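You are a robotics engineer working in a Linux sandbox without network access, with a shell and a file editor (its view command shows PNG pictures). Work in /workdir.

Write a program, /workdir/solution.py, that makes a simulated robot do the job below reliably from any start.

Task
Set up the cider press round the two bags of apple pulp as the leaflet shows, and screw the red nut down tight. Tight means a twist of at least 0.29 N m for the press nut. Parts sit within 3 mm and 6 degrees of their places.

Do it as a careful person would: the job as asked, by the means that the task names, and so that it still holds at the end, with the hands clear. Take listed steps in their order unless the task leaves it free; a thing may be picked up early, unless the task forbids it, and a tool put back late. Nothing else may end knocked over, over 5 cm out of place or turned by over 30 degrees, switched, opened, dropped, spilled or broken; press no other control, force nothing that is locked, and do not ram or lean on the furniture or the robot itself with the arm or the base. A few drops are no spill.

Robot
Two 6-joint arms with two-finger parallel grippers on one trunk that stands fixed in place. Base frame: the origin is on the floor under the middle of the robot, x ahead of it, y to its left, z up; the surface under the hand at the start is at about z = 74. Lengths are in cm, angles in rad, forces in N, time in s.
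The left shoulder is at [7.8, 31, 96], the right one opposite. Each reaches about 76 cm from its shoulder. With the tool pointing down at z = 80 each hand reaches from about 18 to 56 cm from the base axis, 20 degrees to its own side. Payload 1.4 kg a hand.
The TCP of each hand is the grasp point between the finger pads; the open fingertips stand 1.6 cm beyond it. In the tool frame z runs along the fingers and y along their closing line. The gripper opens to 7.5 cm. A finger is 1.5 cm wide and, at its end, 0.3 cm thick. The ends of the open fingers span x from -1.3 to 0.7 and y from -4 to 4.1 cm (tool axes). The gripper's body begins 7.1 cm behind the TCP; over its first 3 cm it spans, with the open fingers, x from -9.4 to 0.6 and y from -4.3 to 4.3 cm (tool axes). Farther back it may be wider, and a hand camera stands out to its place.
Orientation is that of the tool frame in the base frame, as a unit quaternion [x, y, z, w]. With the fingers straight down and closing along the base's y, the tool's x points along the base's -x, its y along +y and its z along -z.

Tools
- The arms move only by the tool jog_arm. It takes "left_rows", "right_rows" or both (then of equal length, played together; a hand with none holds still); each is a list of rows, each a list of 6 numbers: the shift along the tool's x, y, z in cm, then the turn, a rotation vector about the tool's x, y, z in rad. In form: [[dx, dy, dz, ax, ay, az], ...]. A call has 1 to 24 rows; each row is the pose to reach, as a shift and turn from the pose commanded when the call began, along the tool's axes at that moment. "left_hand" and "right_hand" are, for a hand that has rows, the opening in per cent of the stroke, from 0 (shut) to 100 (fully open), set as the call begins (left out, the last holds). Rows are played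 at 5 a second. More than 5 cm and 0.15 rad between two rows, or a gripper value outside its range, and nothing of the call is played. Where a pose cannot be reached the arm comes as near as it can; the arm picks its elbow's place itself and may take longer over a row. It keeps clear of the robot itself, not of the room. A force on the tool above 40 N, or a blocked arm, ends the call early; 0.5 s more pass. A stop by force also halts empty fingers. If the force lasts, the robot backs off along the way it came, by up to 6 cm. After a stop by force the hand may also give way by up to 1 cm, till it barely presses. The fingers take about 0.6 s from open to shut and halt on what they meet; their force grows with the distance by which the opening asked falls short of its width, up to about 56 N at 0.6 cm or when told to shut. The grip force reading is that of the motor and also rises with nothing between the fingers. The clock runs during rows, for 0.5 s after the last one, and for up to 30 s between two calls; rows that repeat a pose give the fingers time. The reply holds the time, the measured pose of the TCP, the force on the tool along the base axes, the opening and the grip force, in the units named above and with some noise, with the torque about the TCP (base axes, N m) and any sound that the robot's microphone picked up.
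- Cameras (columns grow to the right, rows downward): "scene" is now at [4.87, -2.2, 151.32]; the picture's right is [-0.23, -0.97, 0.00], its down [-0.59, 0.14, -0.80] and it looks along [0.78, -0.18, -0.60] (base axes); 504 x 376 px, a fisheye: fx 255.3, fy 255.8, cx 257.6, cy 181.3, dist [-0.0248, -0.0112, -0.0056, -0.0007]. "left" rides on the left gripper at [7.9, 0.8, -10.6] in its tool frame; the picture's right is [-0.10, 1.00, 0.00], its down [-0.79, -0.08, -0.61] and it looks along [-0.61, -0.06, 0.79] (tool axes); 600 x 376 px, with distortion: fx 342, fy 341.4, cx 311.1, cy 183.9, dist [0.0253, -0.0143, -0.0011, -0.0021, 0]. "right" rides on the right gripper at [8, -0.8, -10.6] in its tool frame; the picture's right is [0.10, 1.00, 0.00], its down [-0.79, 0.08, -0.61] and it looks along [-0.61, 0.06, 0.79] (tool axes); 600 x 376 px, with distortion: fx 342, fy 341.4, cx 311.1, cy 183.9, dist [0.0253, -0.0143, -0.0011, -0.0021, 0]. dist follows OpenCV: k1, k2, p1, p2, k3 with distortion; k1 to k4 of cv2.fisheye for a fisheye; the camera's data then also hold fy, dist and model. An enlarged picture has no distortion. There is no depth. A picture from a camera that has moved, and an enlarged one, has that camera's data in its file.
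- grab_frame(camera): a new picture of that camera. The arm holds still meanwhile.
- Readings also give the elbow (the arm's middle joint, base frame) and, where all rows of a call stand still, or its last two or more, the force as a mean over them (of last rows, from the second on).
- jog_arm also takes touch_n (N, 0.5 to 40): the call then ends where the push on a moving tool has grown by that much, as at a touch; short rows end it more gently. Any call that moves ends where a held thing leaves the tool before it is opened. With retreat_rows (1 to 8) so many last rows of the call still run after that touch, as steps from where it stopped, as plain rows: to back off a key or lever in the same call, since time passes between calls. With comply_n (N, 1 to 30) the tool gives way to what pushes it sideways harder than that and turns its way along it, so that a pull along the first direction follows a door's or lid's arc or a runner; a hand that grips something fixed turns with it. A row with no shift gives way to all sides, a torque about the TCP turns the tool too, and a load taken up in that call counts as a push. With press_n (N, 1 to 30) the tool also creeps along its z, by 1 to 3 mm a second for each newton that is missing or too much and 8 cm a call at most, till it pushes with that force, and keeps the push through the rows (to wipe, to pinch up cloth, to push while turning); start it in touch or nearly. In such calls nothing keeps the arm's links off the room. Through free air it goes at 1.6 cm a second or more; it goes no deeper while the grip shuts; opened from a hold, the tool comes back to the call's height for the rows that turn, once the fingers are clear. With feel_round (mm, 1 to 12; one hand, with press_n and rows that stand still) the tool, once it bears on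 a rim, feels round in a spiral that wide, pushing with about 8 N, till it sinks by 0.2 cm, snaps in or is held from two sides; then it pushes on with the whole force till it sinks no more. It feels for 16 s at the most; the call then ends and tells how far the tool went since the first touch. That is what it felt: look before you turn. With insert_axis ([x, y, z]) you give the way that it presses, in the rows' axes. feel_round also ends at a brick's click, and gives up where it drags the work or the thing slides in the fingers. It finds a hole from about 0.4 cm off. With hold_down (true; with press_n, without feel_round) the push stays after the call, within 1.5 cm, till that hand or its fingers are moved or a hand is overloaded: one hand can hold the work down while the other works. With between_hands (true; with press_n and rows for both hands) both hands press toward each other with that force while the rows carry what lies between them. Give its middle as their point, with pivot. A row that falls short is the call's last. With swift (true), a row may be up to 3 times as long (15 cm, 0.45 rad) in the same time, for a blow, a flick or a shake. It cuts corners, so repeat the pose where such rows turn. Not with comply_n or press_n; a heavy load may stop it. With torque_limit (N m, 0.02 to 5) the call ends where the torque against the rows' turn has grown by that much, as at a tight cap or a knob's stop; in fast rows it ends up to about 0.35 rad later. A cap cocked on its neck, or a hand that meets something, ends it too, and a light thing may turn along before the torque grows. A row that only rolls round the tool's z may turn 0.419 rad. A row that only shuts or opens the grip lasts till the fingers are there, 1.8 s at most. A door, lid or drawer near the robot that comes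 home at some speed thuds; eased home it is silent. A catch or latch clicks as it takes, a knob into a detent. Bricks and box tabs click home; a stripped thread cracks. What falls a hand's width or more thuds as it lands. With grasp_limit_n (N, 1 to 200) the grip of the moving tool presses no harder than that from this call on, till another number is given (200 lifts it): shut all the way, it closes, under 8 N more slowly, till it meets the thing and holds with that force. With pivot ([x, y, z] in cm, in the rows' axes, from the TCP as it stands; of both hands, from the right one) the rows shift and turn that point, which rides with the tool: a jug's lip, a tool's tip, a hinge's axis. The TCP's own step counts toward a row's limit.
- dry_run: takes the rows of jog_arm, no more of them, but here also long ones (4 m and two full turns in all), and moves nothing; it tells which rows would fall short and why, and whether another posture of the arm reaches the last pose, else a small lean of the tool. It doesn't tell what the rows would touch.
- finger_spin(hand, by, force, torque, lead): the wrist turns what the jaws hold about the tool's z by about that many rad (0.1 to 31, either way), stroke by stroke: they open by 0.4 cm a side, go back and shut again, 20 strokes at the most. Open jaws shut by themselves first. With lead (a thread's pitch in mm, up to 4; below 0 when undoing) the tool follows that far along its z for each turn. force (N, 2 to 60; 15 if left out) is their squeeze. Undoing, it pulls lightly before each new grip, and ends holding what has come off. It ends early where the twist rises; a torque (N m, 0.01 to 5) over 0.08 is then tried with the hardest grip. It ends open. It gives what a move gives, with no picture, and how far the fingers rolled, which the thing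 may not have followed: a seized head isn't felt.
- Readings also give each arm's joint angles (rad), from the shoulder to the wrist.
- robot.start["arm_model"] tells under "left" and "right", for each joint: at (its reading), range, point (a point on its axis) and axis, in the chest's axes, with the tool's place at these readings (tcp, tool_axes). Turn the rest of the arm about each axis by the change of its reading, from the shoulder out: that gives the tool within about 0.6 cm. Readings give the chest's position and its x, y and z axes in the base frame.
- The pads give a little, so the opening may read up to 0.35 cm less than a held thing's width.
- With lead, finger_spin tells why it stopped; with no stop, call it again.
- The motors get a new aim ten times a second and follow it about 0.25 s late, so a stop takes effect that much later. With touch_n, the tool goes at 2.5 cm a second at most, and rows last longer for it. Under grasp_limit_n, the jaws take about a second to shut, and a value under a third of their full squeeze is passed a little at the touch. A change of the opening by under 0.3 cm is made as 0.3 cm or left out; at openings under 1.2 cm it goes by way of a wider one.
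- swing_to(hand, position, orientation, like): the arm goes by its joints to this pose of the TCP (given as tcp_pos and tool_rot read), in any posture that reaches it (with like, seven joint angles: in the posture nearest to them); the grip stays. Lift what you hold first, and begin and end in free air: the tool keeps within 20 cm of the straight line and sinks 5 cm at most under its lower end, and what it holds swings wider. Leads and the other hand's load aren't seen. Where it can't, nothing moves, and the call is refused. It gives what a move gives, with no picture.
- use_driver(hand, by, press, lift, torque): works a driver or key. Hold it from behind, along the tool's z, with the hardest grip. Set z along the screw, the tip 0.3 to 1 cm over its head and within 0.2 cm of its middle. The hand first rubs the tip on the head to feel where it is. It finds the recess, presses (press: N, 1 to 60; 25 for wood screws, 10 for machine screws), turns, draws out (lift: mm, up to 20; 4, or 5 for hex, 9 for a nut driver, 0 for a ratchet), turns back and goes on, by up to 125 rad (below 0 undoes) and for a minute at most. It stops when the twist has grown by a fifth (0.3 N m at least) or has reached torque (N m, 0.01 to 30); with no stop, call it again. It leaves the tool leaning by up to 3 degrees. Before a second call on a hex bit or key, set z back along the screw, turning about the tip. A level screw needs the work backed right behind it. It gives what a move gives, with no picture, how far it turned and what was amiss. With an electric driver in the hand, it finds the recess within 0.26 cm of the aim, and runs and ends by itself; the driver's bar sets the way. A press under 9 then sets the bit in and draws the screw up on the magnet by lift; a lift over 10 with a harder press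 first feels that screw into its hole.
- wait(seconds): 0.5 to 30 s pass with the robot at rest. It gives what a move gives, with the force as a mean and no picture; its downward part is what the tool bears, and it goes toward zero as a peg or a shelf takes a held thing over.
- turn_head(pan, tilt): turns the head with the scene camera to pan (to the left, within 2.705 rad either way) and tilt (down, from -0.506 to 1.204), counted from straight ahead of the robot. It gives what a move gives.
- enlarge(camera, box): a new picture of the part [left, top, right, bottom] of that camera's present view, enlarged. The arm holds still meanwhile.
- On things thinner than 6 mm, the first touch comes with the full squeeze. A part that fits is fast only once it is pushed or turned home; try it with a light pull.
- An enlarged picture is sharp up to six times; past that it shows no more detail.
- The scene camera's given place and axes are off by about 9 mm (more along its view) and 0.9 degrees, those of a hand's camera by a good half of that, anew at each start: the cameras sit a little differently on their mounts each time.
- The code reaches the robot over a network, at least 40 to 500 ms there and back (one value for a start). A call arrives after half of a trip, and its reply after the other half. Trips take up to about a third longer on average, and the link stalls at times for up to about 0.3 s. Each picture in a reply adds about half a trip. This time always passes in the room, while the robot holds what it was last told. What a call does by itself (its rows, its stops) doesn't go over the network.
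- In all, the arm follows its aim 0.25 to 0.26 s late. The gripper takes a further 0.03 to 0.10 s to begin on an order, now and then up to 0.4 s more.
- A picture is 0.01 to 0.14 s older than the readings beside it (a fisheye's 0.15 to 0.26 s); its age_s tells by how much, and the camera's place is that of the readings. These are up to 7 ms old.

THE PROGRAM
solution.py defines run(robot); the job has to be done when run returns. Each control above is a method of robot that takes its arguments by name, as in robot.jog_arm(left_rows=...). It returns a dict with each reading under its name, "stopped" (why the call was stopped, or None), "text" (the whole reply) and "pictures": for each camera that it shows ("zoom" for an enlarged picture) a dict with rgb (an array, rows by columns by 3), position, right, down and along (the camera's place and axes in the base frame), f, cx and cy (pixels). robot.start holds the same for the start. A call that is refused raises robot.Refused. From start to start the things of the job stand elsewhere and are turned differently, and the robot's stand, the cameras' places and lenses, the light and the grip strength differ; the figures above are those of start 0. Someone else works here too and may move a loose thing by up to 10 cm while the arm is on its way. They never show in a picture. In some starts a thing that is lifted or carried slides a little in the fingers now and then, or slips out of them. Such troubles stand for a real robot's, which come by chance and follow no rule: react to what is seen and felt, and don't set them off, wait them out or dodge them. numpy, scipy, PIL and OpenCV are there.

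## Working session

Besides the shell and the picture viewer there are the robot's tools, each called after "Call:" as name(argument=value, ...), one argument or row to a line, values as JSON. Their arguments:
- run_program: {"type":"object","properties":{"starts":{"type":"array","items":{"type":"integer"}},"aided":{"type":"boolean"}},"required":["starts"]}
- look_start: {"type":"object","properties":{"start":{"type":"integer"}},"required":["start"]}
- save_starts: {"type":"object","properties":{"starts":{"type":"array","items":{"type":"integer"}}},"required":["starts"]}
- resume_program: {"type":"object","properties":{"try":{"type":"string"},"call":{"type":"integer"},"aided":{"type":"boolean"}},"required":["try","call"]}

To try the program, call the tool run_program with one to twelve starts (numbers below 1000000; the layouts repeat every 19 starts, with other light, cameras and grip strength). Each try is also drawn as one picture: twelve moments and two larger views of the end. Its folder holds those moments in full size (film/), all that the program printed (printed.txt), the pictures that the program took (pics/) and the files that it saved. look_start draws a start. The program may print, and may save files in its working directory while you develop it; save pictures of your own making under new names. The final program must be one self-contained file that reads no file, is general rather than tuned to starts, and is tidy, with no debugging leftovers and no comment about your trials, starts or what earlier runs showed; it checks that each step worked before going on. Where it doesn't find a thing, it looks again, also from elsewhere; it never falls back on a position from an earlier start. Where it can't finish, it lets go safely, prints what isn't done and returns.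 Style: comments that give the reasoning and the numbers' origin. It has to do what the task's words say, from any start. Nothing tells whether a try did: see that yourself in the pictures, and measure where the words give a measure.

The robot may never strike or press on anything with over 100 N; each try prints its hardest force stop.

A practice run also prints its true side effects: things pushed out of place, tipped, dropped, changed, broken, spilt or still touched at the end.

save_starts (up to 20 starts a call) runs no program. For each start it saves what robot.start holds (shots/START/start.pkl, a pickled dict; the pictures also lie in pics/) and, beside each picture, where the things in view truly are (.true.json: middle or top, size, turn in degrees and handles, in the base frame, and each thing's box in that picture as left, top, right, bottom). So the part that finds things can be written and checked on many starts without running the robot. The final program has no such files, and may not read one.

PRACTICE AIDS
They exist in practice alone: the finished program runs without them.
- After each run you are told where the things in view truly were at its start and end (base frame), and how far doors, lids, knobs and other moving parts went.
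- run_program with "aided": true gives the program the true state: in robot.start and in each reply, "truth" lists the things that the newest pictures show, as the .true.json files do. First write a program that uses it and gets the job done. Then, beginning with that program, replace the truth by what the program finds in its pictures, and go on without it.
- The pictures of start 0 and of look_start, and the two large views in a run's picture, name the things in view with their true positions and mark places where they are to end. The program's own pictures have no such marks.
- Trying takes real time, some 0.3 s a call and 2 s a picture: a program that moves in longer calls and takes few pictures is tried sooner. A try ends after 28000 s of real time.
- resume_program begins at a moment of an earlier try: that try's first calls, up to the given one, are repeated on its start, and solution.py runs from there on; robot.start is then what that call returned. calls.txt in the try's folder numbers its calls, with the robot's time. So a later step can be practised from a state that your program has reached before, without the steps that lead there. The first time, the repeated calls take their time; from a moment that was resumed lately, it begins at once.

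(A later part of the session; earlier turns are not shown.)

View /workdir/pics/m.png

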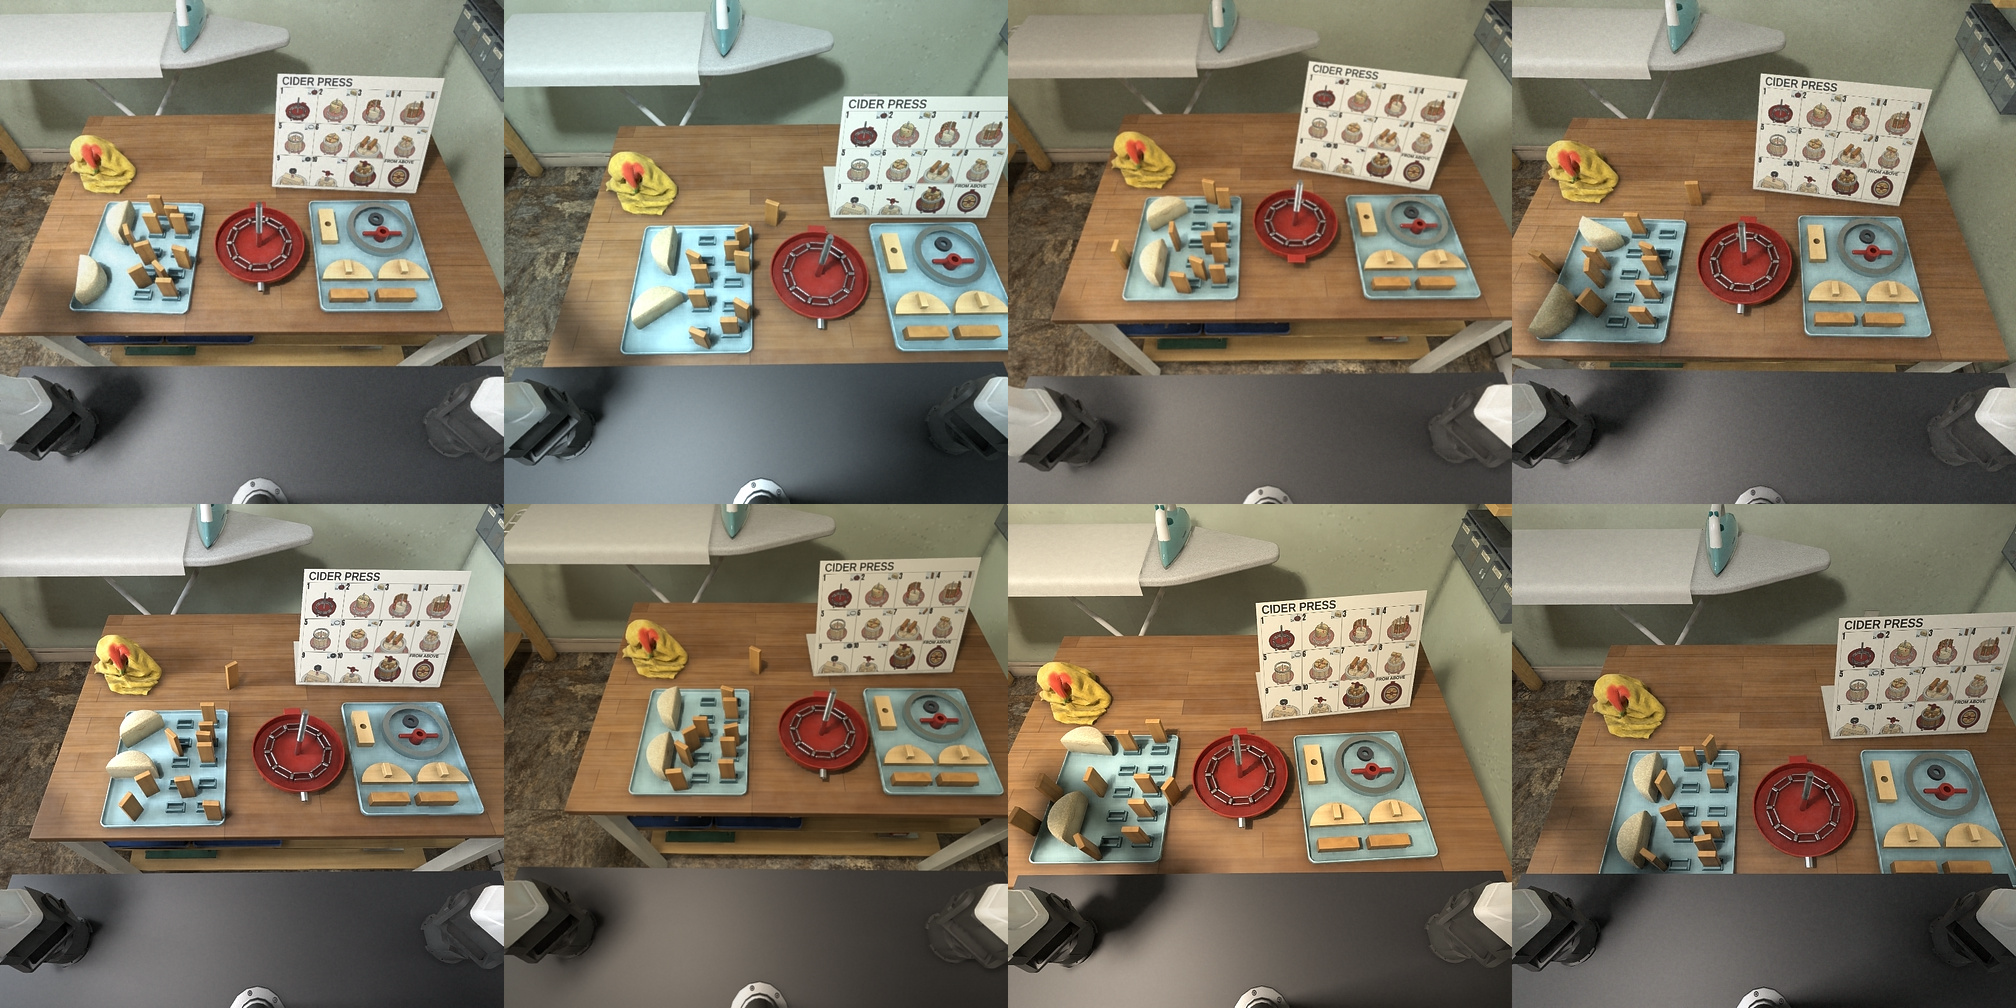

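View /workdir/pics/m2.png

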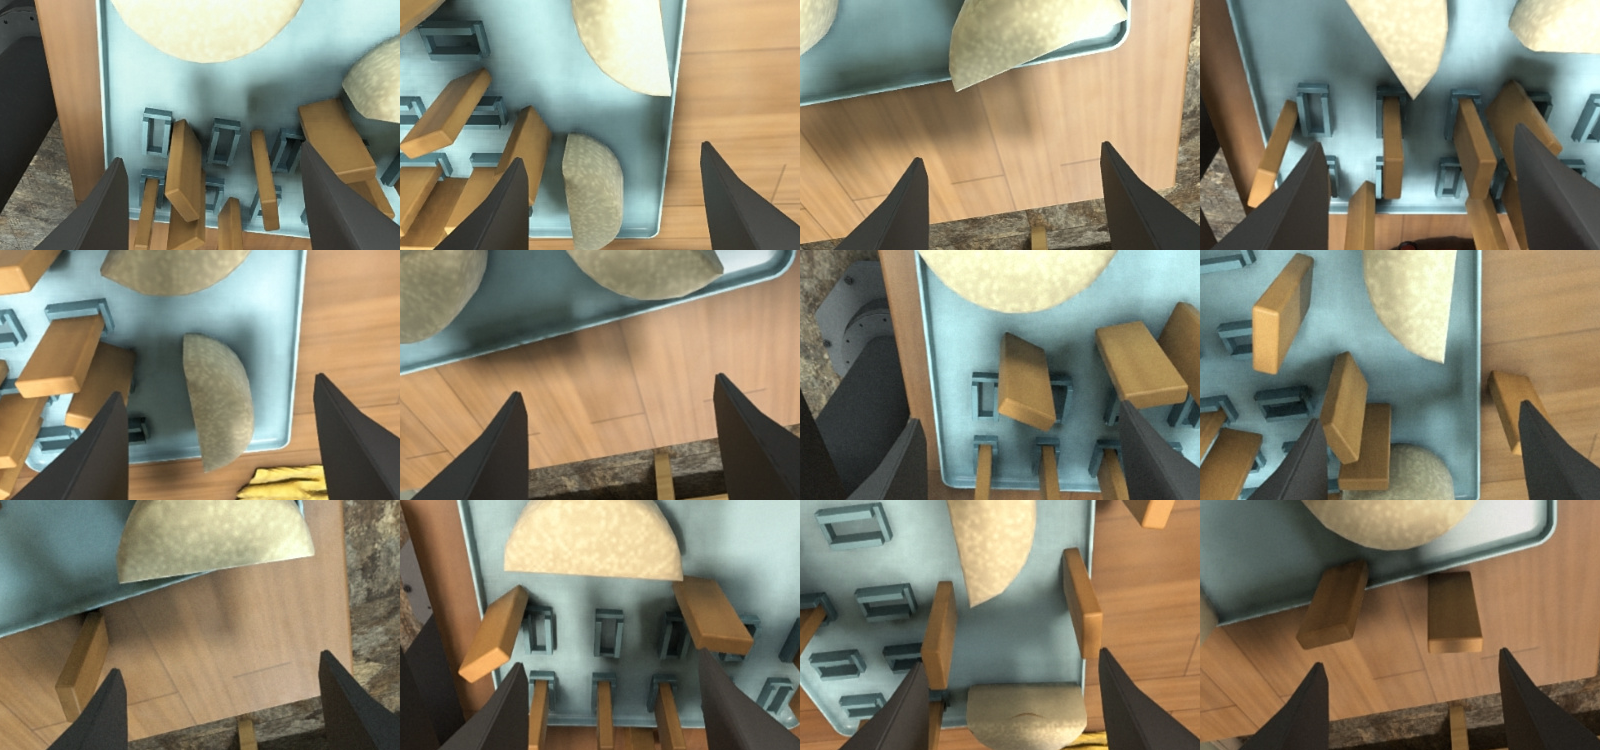

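```bash
cd /workdir; ls -la . src exp data runs shots
```

```text
.:
total 60
drwxr-xr-x  9 agent agent 4096 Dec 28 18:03 .
drwxr-xr-x 22 root  root  4096 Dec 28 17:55 ..
drwxr-xr-x  2 agent agent 4096 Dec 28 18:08 data
-rw-r--r--  1 agent agent 1285 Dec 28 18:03 dev.py
drwxr-xr-x  2 agent agent 4096 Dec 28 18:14 exp
-rw-r--r--  1 agent agent  645 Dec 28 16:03 mont.py
drwxr-xr-x  2 agent agent 4096 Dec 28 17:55 pics
drwxr-xr-x 18 agent agent 4096 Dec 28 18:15 runs
drwxr-xr-x 21 agent agent 4096 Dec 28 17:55 shots
-rw-r--r--  1 agent agent 5891 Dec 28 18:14 solution.py
drwxr-xr-x  2 agent agent 4096 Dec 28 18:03 src
drwxr-xr-x  3 agent agent 4096 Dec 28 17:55 start0
-rw-r--r--  1 agent agent  841 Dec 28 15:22 tab.py

data:
total 620
drwxr-xr-x 2 agent agent   4096 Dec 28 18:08 .
drwxr-xr-x 9 agent agent   4096 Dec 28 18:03 ..
-rw-r--r-- 1 agent agent 621083 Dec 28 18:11 all.pkl
-rw-r--r-- 1 agent agent   1553 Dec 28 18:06 finger.pkl

exp:
total 52
drwxr-xr-x 2 agent agent 4096 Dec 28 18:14 .
drwxr-xr-x 9 agent agent 4096 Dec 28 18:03 ..
-rw-r--r-- 1 agent agent 5363 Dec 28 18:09 allfit.py
-rw-r--r-- 1 agent agent 2110 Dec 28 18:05 ba.py
-rw-r--r-- 1 agent agent 2684 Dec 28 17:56 base.py
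-rw-r--r-- 1 agent agent  528 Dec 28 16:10 e1.py
-rw-r--r-- 1 agent agent 1187 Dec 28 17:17 e2.py
-rw-r--r-- 1 agent agent 2479 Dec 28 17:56 e3.py
-rw-r--r-- 1 agent agent  759 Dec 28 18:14 e4.py
-rw-r--r-- 1 agent agent 2959 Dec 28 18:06 fingerfit.py
-rw-r--r-- 1 agent agent 2448 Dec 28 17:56 kin.py
-rw-r--r-- 1 agent agent 1578 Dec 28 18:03 panfit.py

runs:
total 72
drwxr-xr-x 18 agent agent 4096 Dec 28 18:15 .
drwxr-xr-x  9 agent agent 4096 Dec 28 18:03 ..
drwxr-xr-x  2 agent agent 4096 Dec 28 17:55 002_start3
drwxr-xr-x  2 agent agent 4096 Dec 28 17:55 003_start3
drwxr-xr-x  2 agent agent 4096 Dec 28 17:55 004_start18
drwxr-xr-x  2 agent agent 4096 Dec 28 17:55 005_start18
drwxr-xr-x  2 agent agent 4096 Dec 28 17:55 006_start4
drwxr-xr-x  2 agent agent 4096 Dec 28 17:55 006_start9
drwxr-xr-x  4 agent agent 4096 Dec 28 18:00 007_start4
drwxr-xr-x  4 agent agent 4096 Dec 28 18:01 007_start9
drwxr-xr-x  4 agent agent 4096 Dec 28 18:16 008_start1
drwxr-xr-x  4 agent agent 4096 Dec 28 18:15 008_start11
drwxr-xr-x  4 agent agent 4096 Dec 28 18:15 008_start13
drwxr-xr-x  4 agent agent 4096 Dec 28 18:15 008_start16
drwxr-xr-x  4 agent agent 4096 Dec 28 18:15 008_start18
drwxr-xr-x  4 agent agent 4096 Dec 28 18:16 008_start2
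drwxr-xr-x  4 agent agent 4096 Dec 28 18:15 008_start5
drwxr-xr-x  4 agent agent 4096 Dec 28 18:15 008_start6

shots:
total 84
drwxr-xr-x 21 agent agent 4096 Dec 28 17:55 .
drwxr-xr-x  9 agent agent 4096 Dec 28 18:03 ..
drwxr-xr-x  3 agent agent 4096 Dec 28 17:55 0
drwxr-xr-x  3 agent agent 4096 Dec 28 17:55 1
drwxr-xr-x  3 agent agent 4096 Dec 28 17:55 10
drwxr-xr-x  3 agent agent 4096 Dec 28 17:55 11
drwxr-xr-x  3 agent agent 4096 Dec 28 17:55 12
drwxr-xr-x  3 agent agent 4096 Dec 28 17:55 13
drwxr-xr-x  3 agent agent 4096 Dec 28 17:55 14
drwxr-xr-x  3 agent agent 4096 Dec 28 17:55 15
drwxr-xr-x  3 agent agent 4096 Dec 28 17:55 16
drwxr-xr-x  3 agent agent 4096 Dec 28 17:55 17
drwxr-xr-x  3 agent agent 4096 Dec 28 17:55 18
drwxr-xr-x  3 agent agent 4096 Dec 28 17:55 2
drwxr-xr-x  3 agent agent 4096 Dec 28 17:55 3
drwxr-xr-x  3 agent agent 4096 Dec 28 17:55 4
drwxr-xr-x  3 agent agent 4096 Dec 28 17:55 5
drwxr-xr-x  3 agent agent 4096 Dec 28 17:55 6
drwxr-xr-x  3 agent agent 4096 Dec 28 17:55 7
drwxr-xr-x  3 agent agent 4096 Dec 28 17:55 8
drwxr-xr-x  3 agent agent 4096 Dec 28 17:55 9

src:
total 36
drwxr-xr-x 2 agent agent  4096 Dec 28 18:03 .
drwxr-xr-x 9 agent agent  4096 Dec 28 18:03 ..
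-rw-r--r-- 1 agent agent 10233 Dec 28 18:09 a_geom.py
-rw-r--r-- 1 agent agent 13012 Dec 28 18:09 b_view.py
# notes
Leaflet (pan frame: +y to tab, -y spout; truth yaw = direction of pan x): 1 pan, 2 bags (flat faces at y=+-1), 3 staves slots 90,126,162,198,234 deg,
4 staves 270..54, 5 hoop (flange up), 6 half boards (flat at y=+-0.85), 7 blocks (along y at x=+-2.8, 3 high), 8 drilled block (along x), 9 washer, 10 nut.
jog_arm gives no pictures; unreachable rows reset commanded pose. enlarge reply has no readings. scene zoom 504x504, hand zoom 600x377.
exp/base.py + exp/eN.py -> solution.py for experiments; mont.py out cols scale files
exp/kin.py: analytic fk/ik verified. enlarge box must be inside the picture. runs/006_start4/log.pkl = calibration set (scene zooms + hand pics of the pan).
Robot's base plate (z~88, x<~14) hides near strip & must be avoided. Keep prints short (run_program echoes them).
calib sets now runs/007_start{4,9}/log.pkl (load() in exp/base.py; files >40MB get lost at restarts). Two starts in one run_program call run in parallel.
```

```bash
cd /workdir; cat src/a_geom.py; cat src/b_view.py; cat dev.py
```

```text
import itertools

import cv2
import numpy as np
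from scipy.spatial import ConvexHull
from scipy.spatial.transform import Rotation

# --------------------------------------------------------------------------
# Poses: 4 x 4 matrices, lengths in cm
# --------------------------------------------------------------------------

EX, EY, EZ = np.eye(3)
rad = np.radians


def unit(v):
    v = np.asarray(v, float)
    return v / np.maximum(np.linalg.norm(v, axis=-1, keepdims=True), 1e-12)


def dot(a, b):
    return (a * b).sum(-1)


def rot(vector):
    return Rotation.from_rotvec(vector).as_matrix()


def rot_vector(R):
    return Rotation.from_matrix(R).as_rotvec()


def pose(R=np.eye(3), p=(0, 0, 0)):
    """One pose, or a stack of them if R or p is a stack."""
    R, p = np.asarray(R, float), np.asarray(p, float)
    T = np.zeros(np.broadcast_shapes(R.shape[:-2], p.shape[:-1]) + (4, 4))
    T[..., :3, :3], T[..., :3, 3], T[..., 3, 3] = R, p, 1
    return T


def shift(x=0.0, y=0.0, z=0.0):
    return pose(p=(x, y, z))


def flat(x=0.0, y=0.0, z=0.0, yaw=0.0):
    return pose(rot(yaw * EZ), (x, y, z))


def inv(T):
    R = np.swapaxes(T[..., :3, :3], -1, -2)
    return pose(R, -(R @ T[..., :3, 3:])[..., 0])


def apply(T, points):
    return points @ np.swapaxes(T[..., :3, :3], -1, -2) + T[..., None, :3, 3]


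def to_row(T):
    """A pose as shift and rotation vector, the form of a jog_arm row."""
    return np.concatenate([T[..., :3, 3], rot_vector(T[..., :3, :3])], -1)


def from_row(row):
    row = np.asarray(row, float)
    return pose(rot(row[..., 3:]), row[..., :3])


def between(A, B, fractions):
    """Poses on the straight way from A to B."""
    return A @ from_row(np.multiply.outer(fractions, to_row(inv(A) @ B)))


def gap(A, B):
    """Distance (cm) and angle (rad) between two poses."""
    row = to_row(inv(A) @ B)
    return np.linalg.norm(row[..., :3], axis=-1), np.linalg.norm(row[..., 3:], axis=-1)


def yaw_of(T):
    return np.arctan2(T[1, 0], T[0, 0])


def tilt_of(T):
    return np.arccos(np.clip(T[2, 2], -1, 1))


def wrap(angle):
    return (angle + np.pi) % (2 * np.pi) - np.pi


# --------------------------------------------------------------------------
# Shapes: solids for sight lines and clearance, edges for matching pictures
# --------------------------------------------------------------------------

class Solid:
    """Planes (normal . x <= offset), cut by a cylinder and bored by another, both about local z."""

    def __init__(self, normals, offsets, frame, outer=None, bore=None):
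        self.normals, self.offsets = np.array(normals, float), np.array(offsets, float)
        self.to_local, self.outer, self.bore = inv(frame), outer, bore

    def distance(self, points):
        """Signed distance; exact for boxes and cylinders, whose faces meet at right angles."""
        p = points @ self.to_local[:3, :3].T + self.to_local[:3, 3]
        d = self.normals @ p.T - self.offsets[:, None]
        if self.outer or self.bore:
            r = np.hypot(p[:, 0], p[:, 1])
            d = np.vstack([d] + [r - self.outer] * bool(self.outer) if self.outer else [d])
            d = np.vstack([d, self.bore - r]) if self.bore else d
        return np.sqrt((np.maximum(d, 0) ** 2).sum(0)) + np.minimum(d.max(0), 0)

    def entry(self, eye, rays):
        """The multiple of each ray at which it first meets the solid (inf: never)."""
        o = self.to_local[:3, :3] @ eye + self.to_local[:3, 3]
        v = rays @ self.to_local[:3, :3].T
        speed = self.normals @ v.T + 1e-12
        t = (self.offsets - self.normals @ o)[:, None] / speed
        near = np.where(speed < 0, t, 0).max(0).clip(0)
        far = np.where(speed > 0, t, np.inf).min(0)

        def cylinder(radius):
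            a, b = v[:, 0] ** 2 + v[:, 1] ** 2 + 1e-12, v[:, :2] @ o[:2]
            root = np.sqrt(np.maximum(b * b - a * (o[:2] @ o[:2] - radius ** 2), 0))
            return (-b - root) / a, (-b + root) / a

        if self.outer:
            first, last = cylinder(self.outer)
            near, far = np.maximum(near, first), np.minimum(far, last)
        if self.bore:
            first, last = cylinder(self.bore)
            near = np.where((near >= first) & (near < last), last, near)
        return np.where(near < far, near, np.inf)


class Shape:
    """A rigid thing, built up from boxes, cylinders and hulls.

    An edge sample holds a point, the edge's direction, the normals of the two faces
    that meet there, the radius to which it is rounded, and whether it shows as a
    crease too or only as an outline. A rounded edge's point lies on the rounding's
    axis, so that the side of a cylinder is just an edge with a large radius. Its shade
    tells whether the first face is known to be lighter (1) or darker (-1) than what adjoins it.
    """

    def __init__(self, spacing=0.3):
        self.spacing, self.shade = spacing, 0
        self.solids, self.samples, self.surface = [], [], []

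    def _edge(self, frame, points, along, face_a, face_b, radius, crease):
        R, ones = frame[:3, :3], np.ones((len(points), 1))
        self.samples.append(np.hstack(
            [apply(frame, points)] + [ones * v @ R.T for v in (along, face_a, face_b)]
            + [ones * radius, ones * crease, ones * self.shade]))

    def _steps(self, length):
        n = max(2, int(length / self.spacing + 0.613))
        return (np.arange(n)[:, None] + 0.5) / n

    def line(self, a, b, face_a, face_b, radius=0.0, crease=True, frame=np.eye(4)):
        a, b = np.array(a, float), np.array(b, float)
        points = a + (b - a) * self._steps(np.linalg.norm(b - a))
        self._edge(frame, points, unit(b - a), face_a, face_b, radius, crease)

    def arc(self, r, z, up, out=1, span=(0, 2 * np.pi), radius=0.0, crease=True, frame=np.eye(4)):
        """The rim between a flat face (up = +-1) and a round one (out = -1 for a bore)."""
        a = span[0] + (span[1] - span[0]) * self._steps(r * (span[1] - span[0]))
        radial = np.cos(a) * EX + np.sin(a) * EY
        points = radial * (r - out * radius) + (z - up * radius) * EZ
        self._edge(frame, points, np.cross(EZ, radial), up * EZ, out * radial, radius, crease)

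    def sides(self, r, z0, z1, span=(0, 2 * np.pi), frame=np.eye(4)):
        """The outline of a cylinder's wall, in four sectors."""
        a = np.linspace(*span, 5)[:, None] + 1e-3
        radial = np.cos(a) * EX + np.sin(a) * EY
        for n0, n1 in zip(radial, radial[1:]):
            self.line(z0 * EZ, z1 * EZ, n0, n1, r, False, frame)

    def box(self, low, high, radius=0.0, bore=None, frame=np.eye(4), edges="all"):
        low, high = np.array(low, float), np.array(high, float)
        self.solids.append(Solid(np.r_[np.eye(3), -np.eye(3)], np.r_[high, -low], frame, bore=bore))
        middle, half = (low + high) / 2, (high - low) / 2 - radius
        for k, si, sj in itertools.product(range(3), (-1, 1), (-1, 1)):
            along, ni, nj = np.eye(3)[k], si * np.eye(3)[k - 1], sj * np.eye(3)[k - 2]
            if edges == "all" or (edges == "top" and (ni + nj)[2] > 0):
                point = middle + (ni + nj) * half
                self.line(point - along * half, point + along * half, ni, nj, radius, True, frame)
        if bore:
            self.arc(bore, high[2], 1, -1, frame=frame)
            self.arc(bore, low[2], -1, -1, frame=frame)
        return self

    def cylinder(self, r, z0, z1, bore=None, radius=0.0, frame=np.eye(4), rims=(-1, 1)):
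        self.solids.append(Solid([EZ, -EZ], [z1, -z0], frame, r, bore))
        for up in rims:
            self.arc(r, z1 if up > 0 else z0, up, radius=radius, frame=frame)
            if bore:
                self.arc(bore, z1 if up > 0 else z0, up, -1, frame=frame)
        if rims:
            self.sides(r, z0 + radius, z1 - radius, frame=frame)
        return self

    def segment(self, r, chord, z0, z1, radius=0.0, crease=True, frame=np.eye(4)):
        """The part of a cylinder beyond the plane y = chord."""
        self.solids.append(Solid([EZ, -EZ, -EY], [z1, -z0, -chord], frame, r))
        y = chord + radius
        a = np.arcsin(y / (r - radius))
        x = (r - radius) * np.cos(a)
        for up, z in ((-1, z0), (1, z1)):
            self.arc(r, z, up, span=(a, np.pi - a), radius=radius, crease=crease, frame=frame)
            z -= up * radius
            self.line((-x, y, z), (x, y, z), up * EZ, -EY, radius, crease, frame)
        for s in (-1, 1):
            self.line((s * x, y, z0 + radius), (s * x, y, z1 - radius), -EY,
                      s * np.cos(a) * EX + np.sin(a) * EY, radius, crease, frame)
        self.sides(r, z0 + radius, z1 - radius, (a, np.pi - a), frame)
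        return self

    def hull(self, corners):
        planes = np.unique(ConvexHull(corners).equations.round(4), axis=0)
        self.solids.append(Solid(planes[:, :3], -planes[:, 3], np.eye(4)))
        return self

    def finish(self, reach):
        """reach: the radius about the origin within which the whole shape lies."""
        self.reach = reach
        self.edges = np.vstack(self.samples) if self.samples else np.zeros((0, 15))
        return self

    def distance(self, points):
        return np.min([solid.distance(points) for solid in self.solids], axis=0)

    def entry(self, eye, rays):
        hit = np.full(len(rays), np.inf)
        near = np.linalg.norm(np.cross(unit(rays), eye), axis=1) < self.reach
        if near.any():
            hit[near] = np.min([solid.entry(eye, rays[near]) for solid in self.solids], axis=0)
        return hit


class Node:
    """A frame in the tree of things: its pose in its parent's frame, and perhaps a shape."""

    def __init__(self, T, parent=None, shape=None, kind=None):
        self.T, self.parent, self.shape, self.kind = T, parent, shape, kind

    @property
    def world(self):
        return self.T if self.parent is None else self.parent.world @ self.T

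    def place(self, T):
        self.T = T if self.parent is None else inv(self.parent.world) @ T

    def hang_on(self, parent):
        T, self.parent = self.world, parent
        self.place(T)

    def rides_on(self, other):
        return self is other or (self.parent is not None and self.parent.rides_on(other))


# --------------------------------------------------------------------------
# Pictures, and fitting shapes to the edges in them
# --------------------------------------------------------------------------

DIRECTIONS = 12     # edge directions told apart in the coarse search, 15 degrees each


def camera_pose(picture):
    axes = np.array([picture["right"], picture["down"], picture["along"]]).T
    return pose(Rotation.from_matrix(axes).as_matrix(), picture["position"])


def sample(image, uv):
    """Bilinear values of an image at pixel places of any shape."""
    places = uv.reshape(-1, 2).astype(np.float32)
    padded = np.resize(places, (len(places) // 1000 + 1, 1000, 2))   # remap limits each side's length
    values = cv2.remap(image, padded, None, cv2.INTER_LINEAR, borderMode=cv2.BORDER_REPLICATE)
    return values.reshape((-1,) + image.shape[2:])[:len(places)].reshape(uv.shape[:-1] + image.shape[2:])


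class View:
    """A picture freed of distortion, with its edges, taken by the camera at a node."""

    def __init__(self, picture, camera):
        self.camera = camera
        self.f = np.array([picture["f"], picture.get("fy", picture["f"])])
        self.centre = np.array([picture["cx"], picture["cy"]])
        rgb = picture["rgb"]
        if picture.get("model") == "radial":
            K = np.array([[self.f[0], 0, self.centre[0]], [0, self.f[1], self.centre[1]], [0, 0, 1]])
            maps = cv2.initUndistortRectifyMap(K, np.array(picture["dist"]), None, K,
                                               rgb.shape[1::-1], cv2.CV_32FC1)
            rgb = cv2.remap(rgb, *maps, cv2.INTER_CUBIC, borderMode=cv2.BORDER_REPLICATE)
        self.rgb, self.size = rgb, np.array(rgb.shape[1::-1])
        self.smooth = cv2.GaussianBlur(rgb.astype(np.float32), (0, 0), 0.9)
        self._find_edges()

    def _find_edges(self):
        # The root of the brightness evens out edges in light and in shadow. Colour
        # differences count double: they tell things apart, where shadows change only brightness.
        r, g, b = np.moveaxis(np.sqrt(self.smooth + 10), 2, 0)
        channels = np.dstack([(r + g + b) / 3, (r - b), (r + b) / 2 - g])
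        self.dx = cv2.Scharr(channels, cv2.CV_32F, 1, 0) / 32
        self.dy = cv2.Scharr(channels, cv2.CV_32F, 0, 1) / 32
        xx, yy, xy = dot(self.dx, self.dx), dot(self.dy, self.dy), dot(self.dx, self.dy)
        xx, yy, xy = (cv2.GaussianBlur(m, (0, 0), 0.7) for m in (xx, yy, xy))
        strength = np.sqrt(np.hypot(xx - yy, 2 * xy))
        angle = np.arctan2(2 * xy, xx - yy) / 2
        # Most of a picture is plain, so its lower quartile of gradients measures the grain.
        self.floor = max(0.05, 3.0 * float(np.percentile(strength, 25)))
        grid = np.dstack(np.meshgrid(*(np.arange(n, dtype=np.float32) for n in self.size)))
        step = np.dstack([np.cos(angle), np.sin(angle)])
        ridge = strength > self.floor
        for side in (-1, 1):
            ridge &= strength >= cv2.remap(strength, grid + side * step, None, cv2.INTER_LINEAR)
        self.ridge, self.angle, self._distances = ridge, angle, None

    @property
    def distances(self):
        """For each edge direction, every pixel's distance to the nearest such edge."""
        if self._distances is None:
            maps = []
            for k in range(DIRECTIONS):
                alike = np.cos(2 * (self.angle - k * np.pi / DIRECTIONS)) > np.cos(2 * rad(17))
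                maps.append(cv2.distanceTransform((~(self.ridge & alike)).astype(np.uint8), cv2.DIST_L2, 3))
            self._distances = np.array(maps)
        return self._distances

    def edge_distance(self, uv, normals):
        k = np.rint(np.arctan2(normals[..., 1], normals[..., 0]) * DIRECTIONS / np.pi).astype(int)
        u = np.rint(uv[..., 0]).astype(int).clip(0, self.size[0] - 1)
        v = np.rint(uv[..., 1]).astype(int).clip(0, self.size[1] - 1)
        return self.distances[k % DIRECTIONS, v, u]

    def project(self, points):
        p = apply(inv(self.camera.world), points)
        return p[..., :2] / np.maximum(p[..., 2:], 1e-3) * self.f + self.centre

    def rays(self, uv):
        xy = (uv - self.centre) / self.f
        return np.concatenate([xy, np.ones_like(xy[..., :1])], -1) @ self.camera.world[:3, :3].T

    def on_level(self, uv, z):
        """Where the sight lines through these pixels meet the level z."""
        eye, rays = self.camera.world[:3, 3], self.rays(uv)
        return eye + rays * ((z - eye[2]) / rays[..., 2:])

    def inside(self, uv, margin=3):
        return ((uv > margin) & (uv < self.size - 1 - margin)).all(-1)

    def first_hit(self, rays, bodies):
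        """For each ray, how far it gets, and which of the bodies stops it (-1: none)."""
        eye = self.camera.world[:3, 3]
        hits = [np.full(len(rays), 1e9)]
        for body in bodies:
            local = inv(body.world)
            hits.append(body.shape.entry(local[:3, :3] @ eye + local[:3, 3], rays @ local[:3, :3].T))
        return np.min(hits, axis=0), np.argmin(hits, axis=0) - 1


class Outline:
    """The edge samples of one body that show in one view."""

    def __init__(self, view, body, blockers):
        self.view, self.body = view, body
        self.index = np.arange(len(body.shape.edges))
        keep = self.update() & view.inside(self.uv)
        if keep.any():
            # The solids have sharp edges, which stand 0.41 radii proud of rounded ones. The test
            # is made outside them, so that no edge hides behind its own faces.
            proud = 0.05 + 0.45 * np.minimum(body.shape.edges[:, 12:13], 1.0)
            rays = (self.points + proud * self.outward - view.camera.world[:3, 3])[keep]
            reach, _ = view.first_hit(rays, blockers)
            keep[keep] = reach > 1 - 0.1 / np.linalg.norm(rays, axis=1)
        self.index = self.index[keep]
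        self.update()

    def update(self):
        """Projects the samples anew; returns which of them face the camera."""
        view, T, E = self.view, self.body.world, self.body.shape.edges[self.index]
        camera = view.camera.world
        axis = apply(T, E[:, :3])
        along, face_a, face_b = (E[:, k:k + 3] @ T[:3, :3].T for k in (3, 6, 9))
        sight = unit(axis - camera[:3, 3])
        radius = E[:, 12:13]
        lean = radius[:, 0] / np.linalg.norm(axis - camera[:3, 3], axis=1)
        front_a, front_b = dot(face_a, sight) < -lean, dot(face_b, sight) < -lean
        self.silhouette = front_a != front_b
        middle, across = unit(face_a + face_b), np.cross(along, sight)
        side = unit(across) * np.sign(dot(across, middle))[:, None]
        self.outward = np.where(self.silhouette[:, None], side, middle)
        self.points = axis + radius * self.outward
        p = apply(inv(camera), self.points)
        depth = np.maximum(p[:, 2:], 1e-3)
        self.uv = p[:, :2] / depth * view.f + view.centre
        # slope: pixels moved for each cm that a point moves in the world
        self.slope = (camera[:3, :2].T - (p[:, :2] / depth)[..., None] * camera[:3, 2]) \
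            * (view.f / depth)[..., None]
        tangent = unit(dot(self.slope, along[:, None]))
        self.normals = tangent[:, ::-1] * [1, -1]
        away = np.where(self.silhouette[:, None], side, face_b)
        self.normals *= np.where(dot(self.normals, dot(self.slope, away[:, None])) < 0, -1, 1)[:, None]
        self.shade = E[:, 14]
        seen = self.silhouette | (front_a & front_b & (E[:, 13] > 0))
        return seen & (p[:, 2] > 2) & (np.linalg.norm(across, axis=1) > 0.25)

    def motion(self, node):
        """Pixels that each sample moves for a small shift and turn of a node, in its own axes."""
        sign = int(self.body.rides_on(node)) - int(self.view.camera.rides_on(node))
        T = node.world
        lever = np.cross((self.points - T[:3, 3])[:, None], self.slope)
        return sign * np.concatenate([self.slope @ T[:3, :3], lever @ T[:3, :3]], -1)

    def match(self, window):
        """The offset (px) along each normal to the best edge within about `window`, and its weight."""
        view = self.view
        steps = np.arange(-np.ceil(2 * window + 1), np.ceil(2 * window + 1) + 0.1, 0.5)
        uv = self.uv[:, None] + self.normals[:, None] * steps[:, None]
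        dx, dy = sample(view.dx, uv), sample(view.dy, uv)
        nx, ny = self.normals[:, 0, None, None], self.normals[:, 1, None, None]
        rise = dx * nx + dy * ny
        across = np.linalg.norm(rise, axis=-1)
        along = np.linalg.norm(dx * ny - dy * nx, axis=-1)
        before, here, after = across[:, :-2], across[:, 1:-1], across[:, 2:]
        peak = (here >= before) & (here > after) & (here > view.floor) & (along[:, 1:-1] < 0.6 * here)
        # Shade is judged in green, in which steel and the red pan differ most.
        peak &= (rise[:, 1:-1, 0] - rise[:, 1:-1, 2] * 2 / 3) * self.shade[:, None] <= 0
        merit = peak * here / (here + 3 * view.floor) * np.exp(-0.5 * (steps[1:-1] / window) ** 2)
        rows, best = np.arange(len(uv)), merit.argmax(1)
        a, b, c = before[rows, best], here[rows, best], after[rows, best]
        offset = steps[1:-1][best] + 0.25 * ((a - c) / np.minimum(a - 2 * b + c, -1e-9)).clip(-1, 1)
        return offset, peak[rows, best] * b / (b + view.floor)

    def found(self, within=1.5):
        """Which samples have an edge of the picture right on them."""
        if not len(self.index):
            return np.zeros(0, bool)
        offset, weight = self.match(within)
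        return (weight > 0) & (np.abs(offset) < within)


def spread(shift_cm, turn_deg):
    """A prior: how far a node may be off, along and about its own axes (one sigma)."""
    return np.diag(np.r_[np.ones(3) * shift_cm, rad(np.ones(3) * turn_deg)])


def search(outlines, node, prior, seed=0):
    """Moves a node to where its outlines best lie on edges, anywhere within the prior.

    Random poses are scored, the best kept and varied, with ever less slack.
    """
    outlines = [o for o in outlines if len(o.index)]
    total = sum(len(o.index) for o in outlines)
    if total < 8:
        return
    rng = np.random.default_rng(seed)
    thin = max(1, round(total / 250))
    motions = [(o.motion(node)[::thin] @ prior).astype(np.float32) for o in outlines]
    pixels = np.sqrt(np.mean(np.concatenate(motions) ** 2) * 2 * prior.shape[1])
    best, scale = np.zeros((1, prior.shape[1])), 1.2
    while True:
        slack = max(1.2, 0.22 * scale * pixels)
        tried = best[rng.integers(len(best), size=1500)] + scale * rng.normal(size=(1500, prior.shape[1]))
        tried = np.r_[best, tried].astype(np.float32)
        score = np.zeros(len(tried))
        for o, motion in zip(outlines, motions):
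            uv = o.uv[::thin].astype(np.float32) + np.tensordot(tried, motion, (1, 2))
            score += (1 / (1 + (o.view.edge_distance(uv, o.normals[::thin]) / slack) ** 2)).sum(1)
        score = score * thin / total - 0.004 * (tried ** 2).sum(1)
        best = tried[np.argsort(-score)[:40]]
        if scale * pixels < 1.5:
            break
        scale *= 0.62
    node.T = node.T @ from_row(prior @ best[0])
    for o in outlines:
        o.update()


def refine(outlines, priors, means=None, windows=(3.0, 2.0, 1.5, 1.2, 1.0)):
    """Least-squares fit of several nodes at once; returns each node's remaining covariance.

    priors maps a node to its spread, means to the pose about which that spread holds.
    """
    outlines = [o for o in outlines if len(o.index)]
    nodes = list(priors)
    ends = np.cumsum([priors[n].shape[1] for n in nodes])
    state = np.concatenate([np.linalg.pinv(priors[n]) @ to_row(inv((means or {}).get(n, n.T)) @ n.T)
                            for n in nodes])
    for window in windows:
        information, pull = np.eye(len(state)), -state
        for o in outlines:
            offset, weight = o.match(window)
            # Neighbouring samples share their errors, so each counts as if good to 1.5 px only.
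            weight = weight / (1 + (offset / (0.7 * window)) ** 2) ** 2 / 1.5 ** 2
            J = np.hstack([dot(np.swapaxes(o.motion(n) @ priors[n], 1, 2), o.normals[:, None])
                           for n in nodes])
            information += J.T @ (J * weight[:, None])
            pull += J.T @ (offset * weight)
        step = np.linalg.solve(information, pull)
        state = state + step
        for node, part in zip(nodes, np.split(step, ends[:-1])):
            node.T = node.T @ from_row(priors[node] @ part)
        for o in outlines:
            o.update()
    covariance = np.linalg.inv(information)
    return {n: priors[n] @ covariance[b - priors[n].shape[1]:b, b - priors[n].shape[1]:b] @ priors[n].T
            for n, b in zip(nodes, ends)}


def agreement(outlines):
    """The share of the samples that lie on an edge, and how many samples there are."""
    found = np.concatenate([o.found() for o in outlines] + [np.zeros(0, bool)])
    return (found.mean() if len(found) else 0.0), len(found)
import pickle, time, glob, sys, json
from PIL import Image
PIXEL_MIDDLE=0.0
def load(f):
    L=pickle.load(open(f,'rb'))
    for e in L:
        if 'pic' in e and e['pic']['rgb'].ndim<3: e['pic']['rgb']=cv2.imdecode(e['pic']['rgb'],1)
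    return L
def draw(view,outlines,s=2,crop=None):
    im=cv2.resize(view.rgb,None,fx=s,fy=s,interpolation=cv2.INTER_CUBIC)
    for o in outlines:
        if o.view is not view or not len(o.index): continue
        for uv,n,f in zip(o.uv,o.normals,o.found()):
            p=(uv+0.5)*s-0.5; t=np.array([n[1],-n[0]])*1.2
            cv2.line(im,tuple(np.int32((p-t)*16)),tuple(np.int32((p+t)*16)),(0,255,0) if f else (0,0,255),1,cv2.LINE_AA,4)
    return im
def tile(ims,cols,out='pics/m.png'):
    w=max(i.shape[1] for i in ims);h=max(i.shape[0] for i in ims); rows=(len(ims)+cols-1)//cols
    W=np.zeros((h*rows,w*cols,3),np.uint8)
    for k,i in enumerate(ims): W[(k//cols)*h:(k//cols)*h+i.shape[0],(k%cols)*w:(k%cols)*w+i.shape[1]]=i
    Image.fromarray(W).save(out)
def truth(n):
    seen={}
    for c in ('scene','left','right'):
        for t in json.load(open(f'shots/{n%19}/pics/000_{c}.true.json'))['things']: seen[(t['name'],tuple(t['centre']))]=t
    return list(seen.values())
np.set_printoptions(precision=3,suppress=True,linewidth=170)
```

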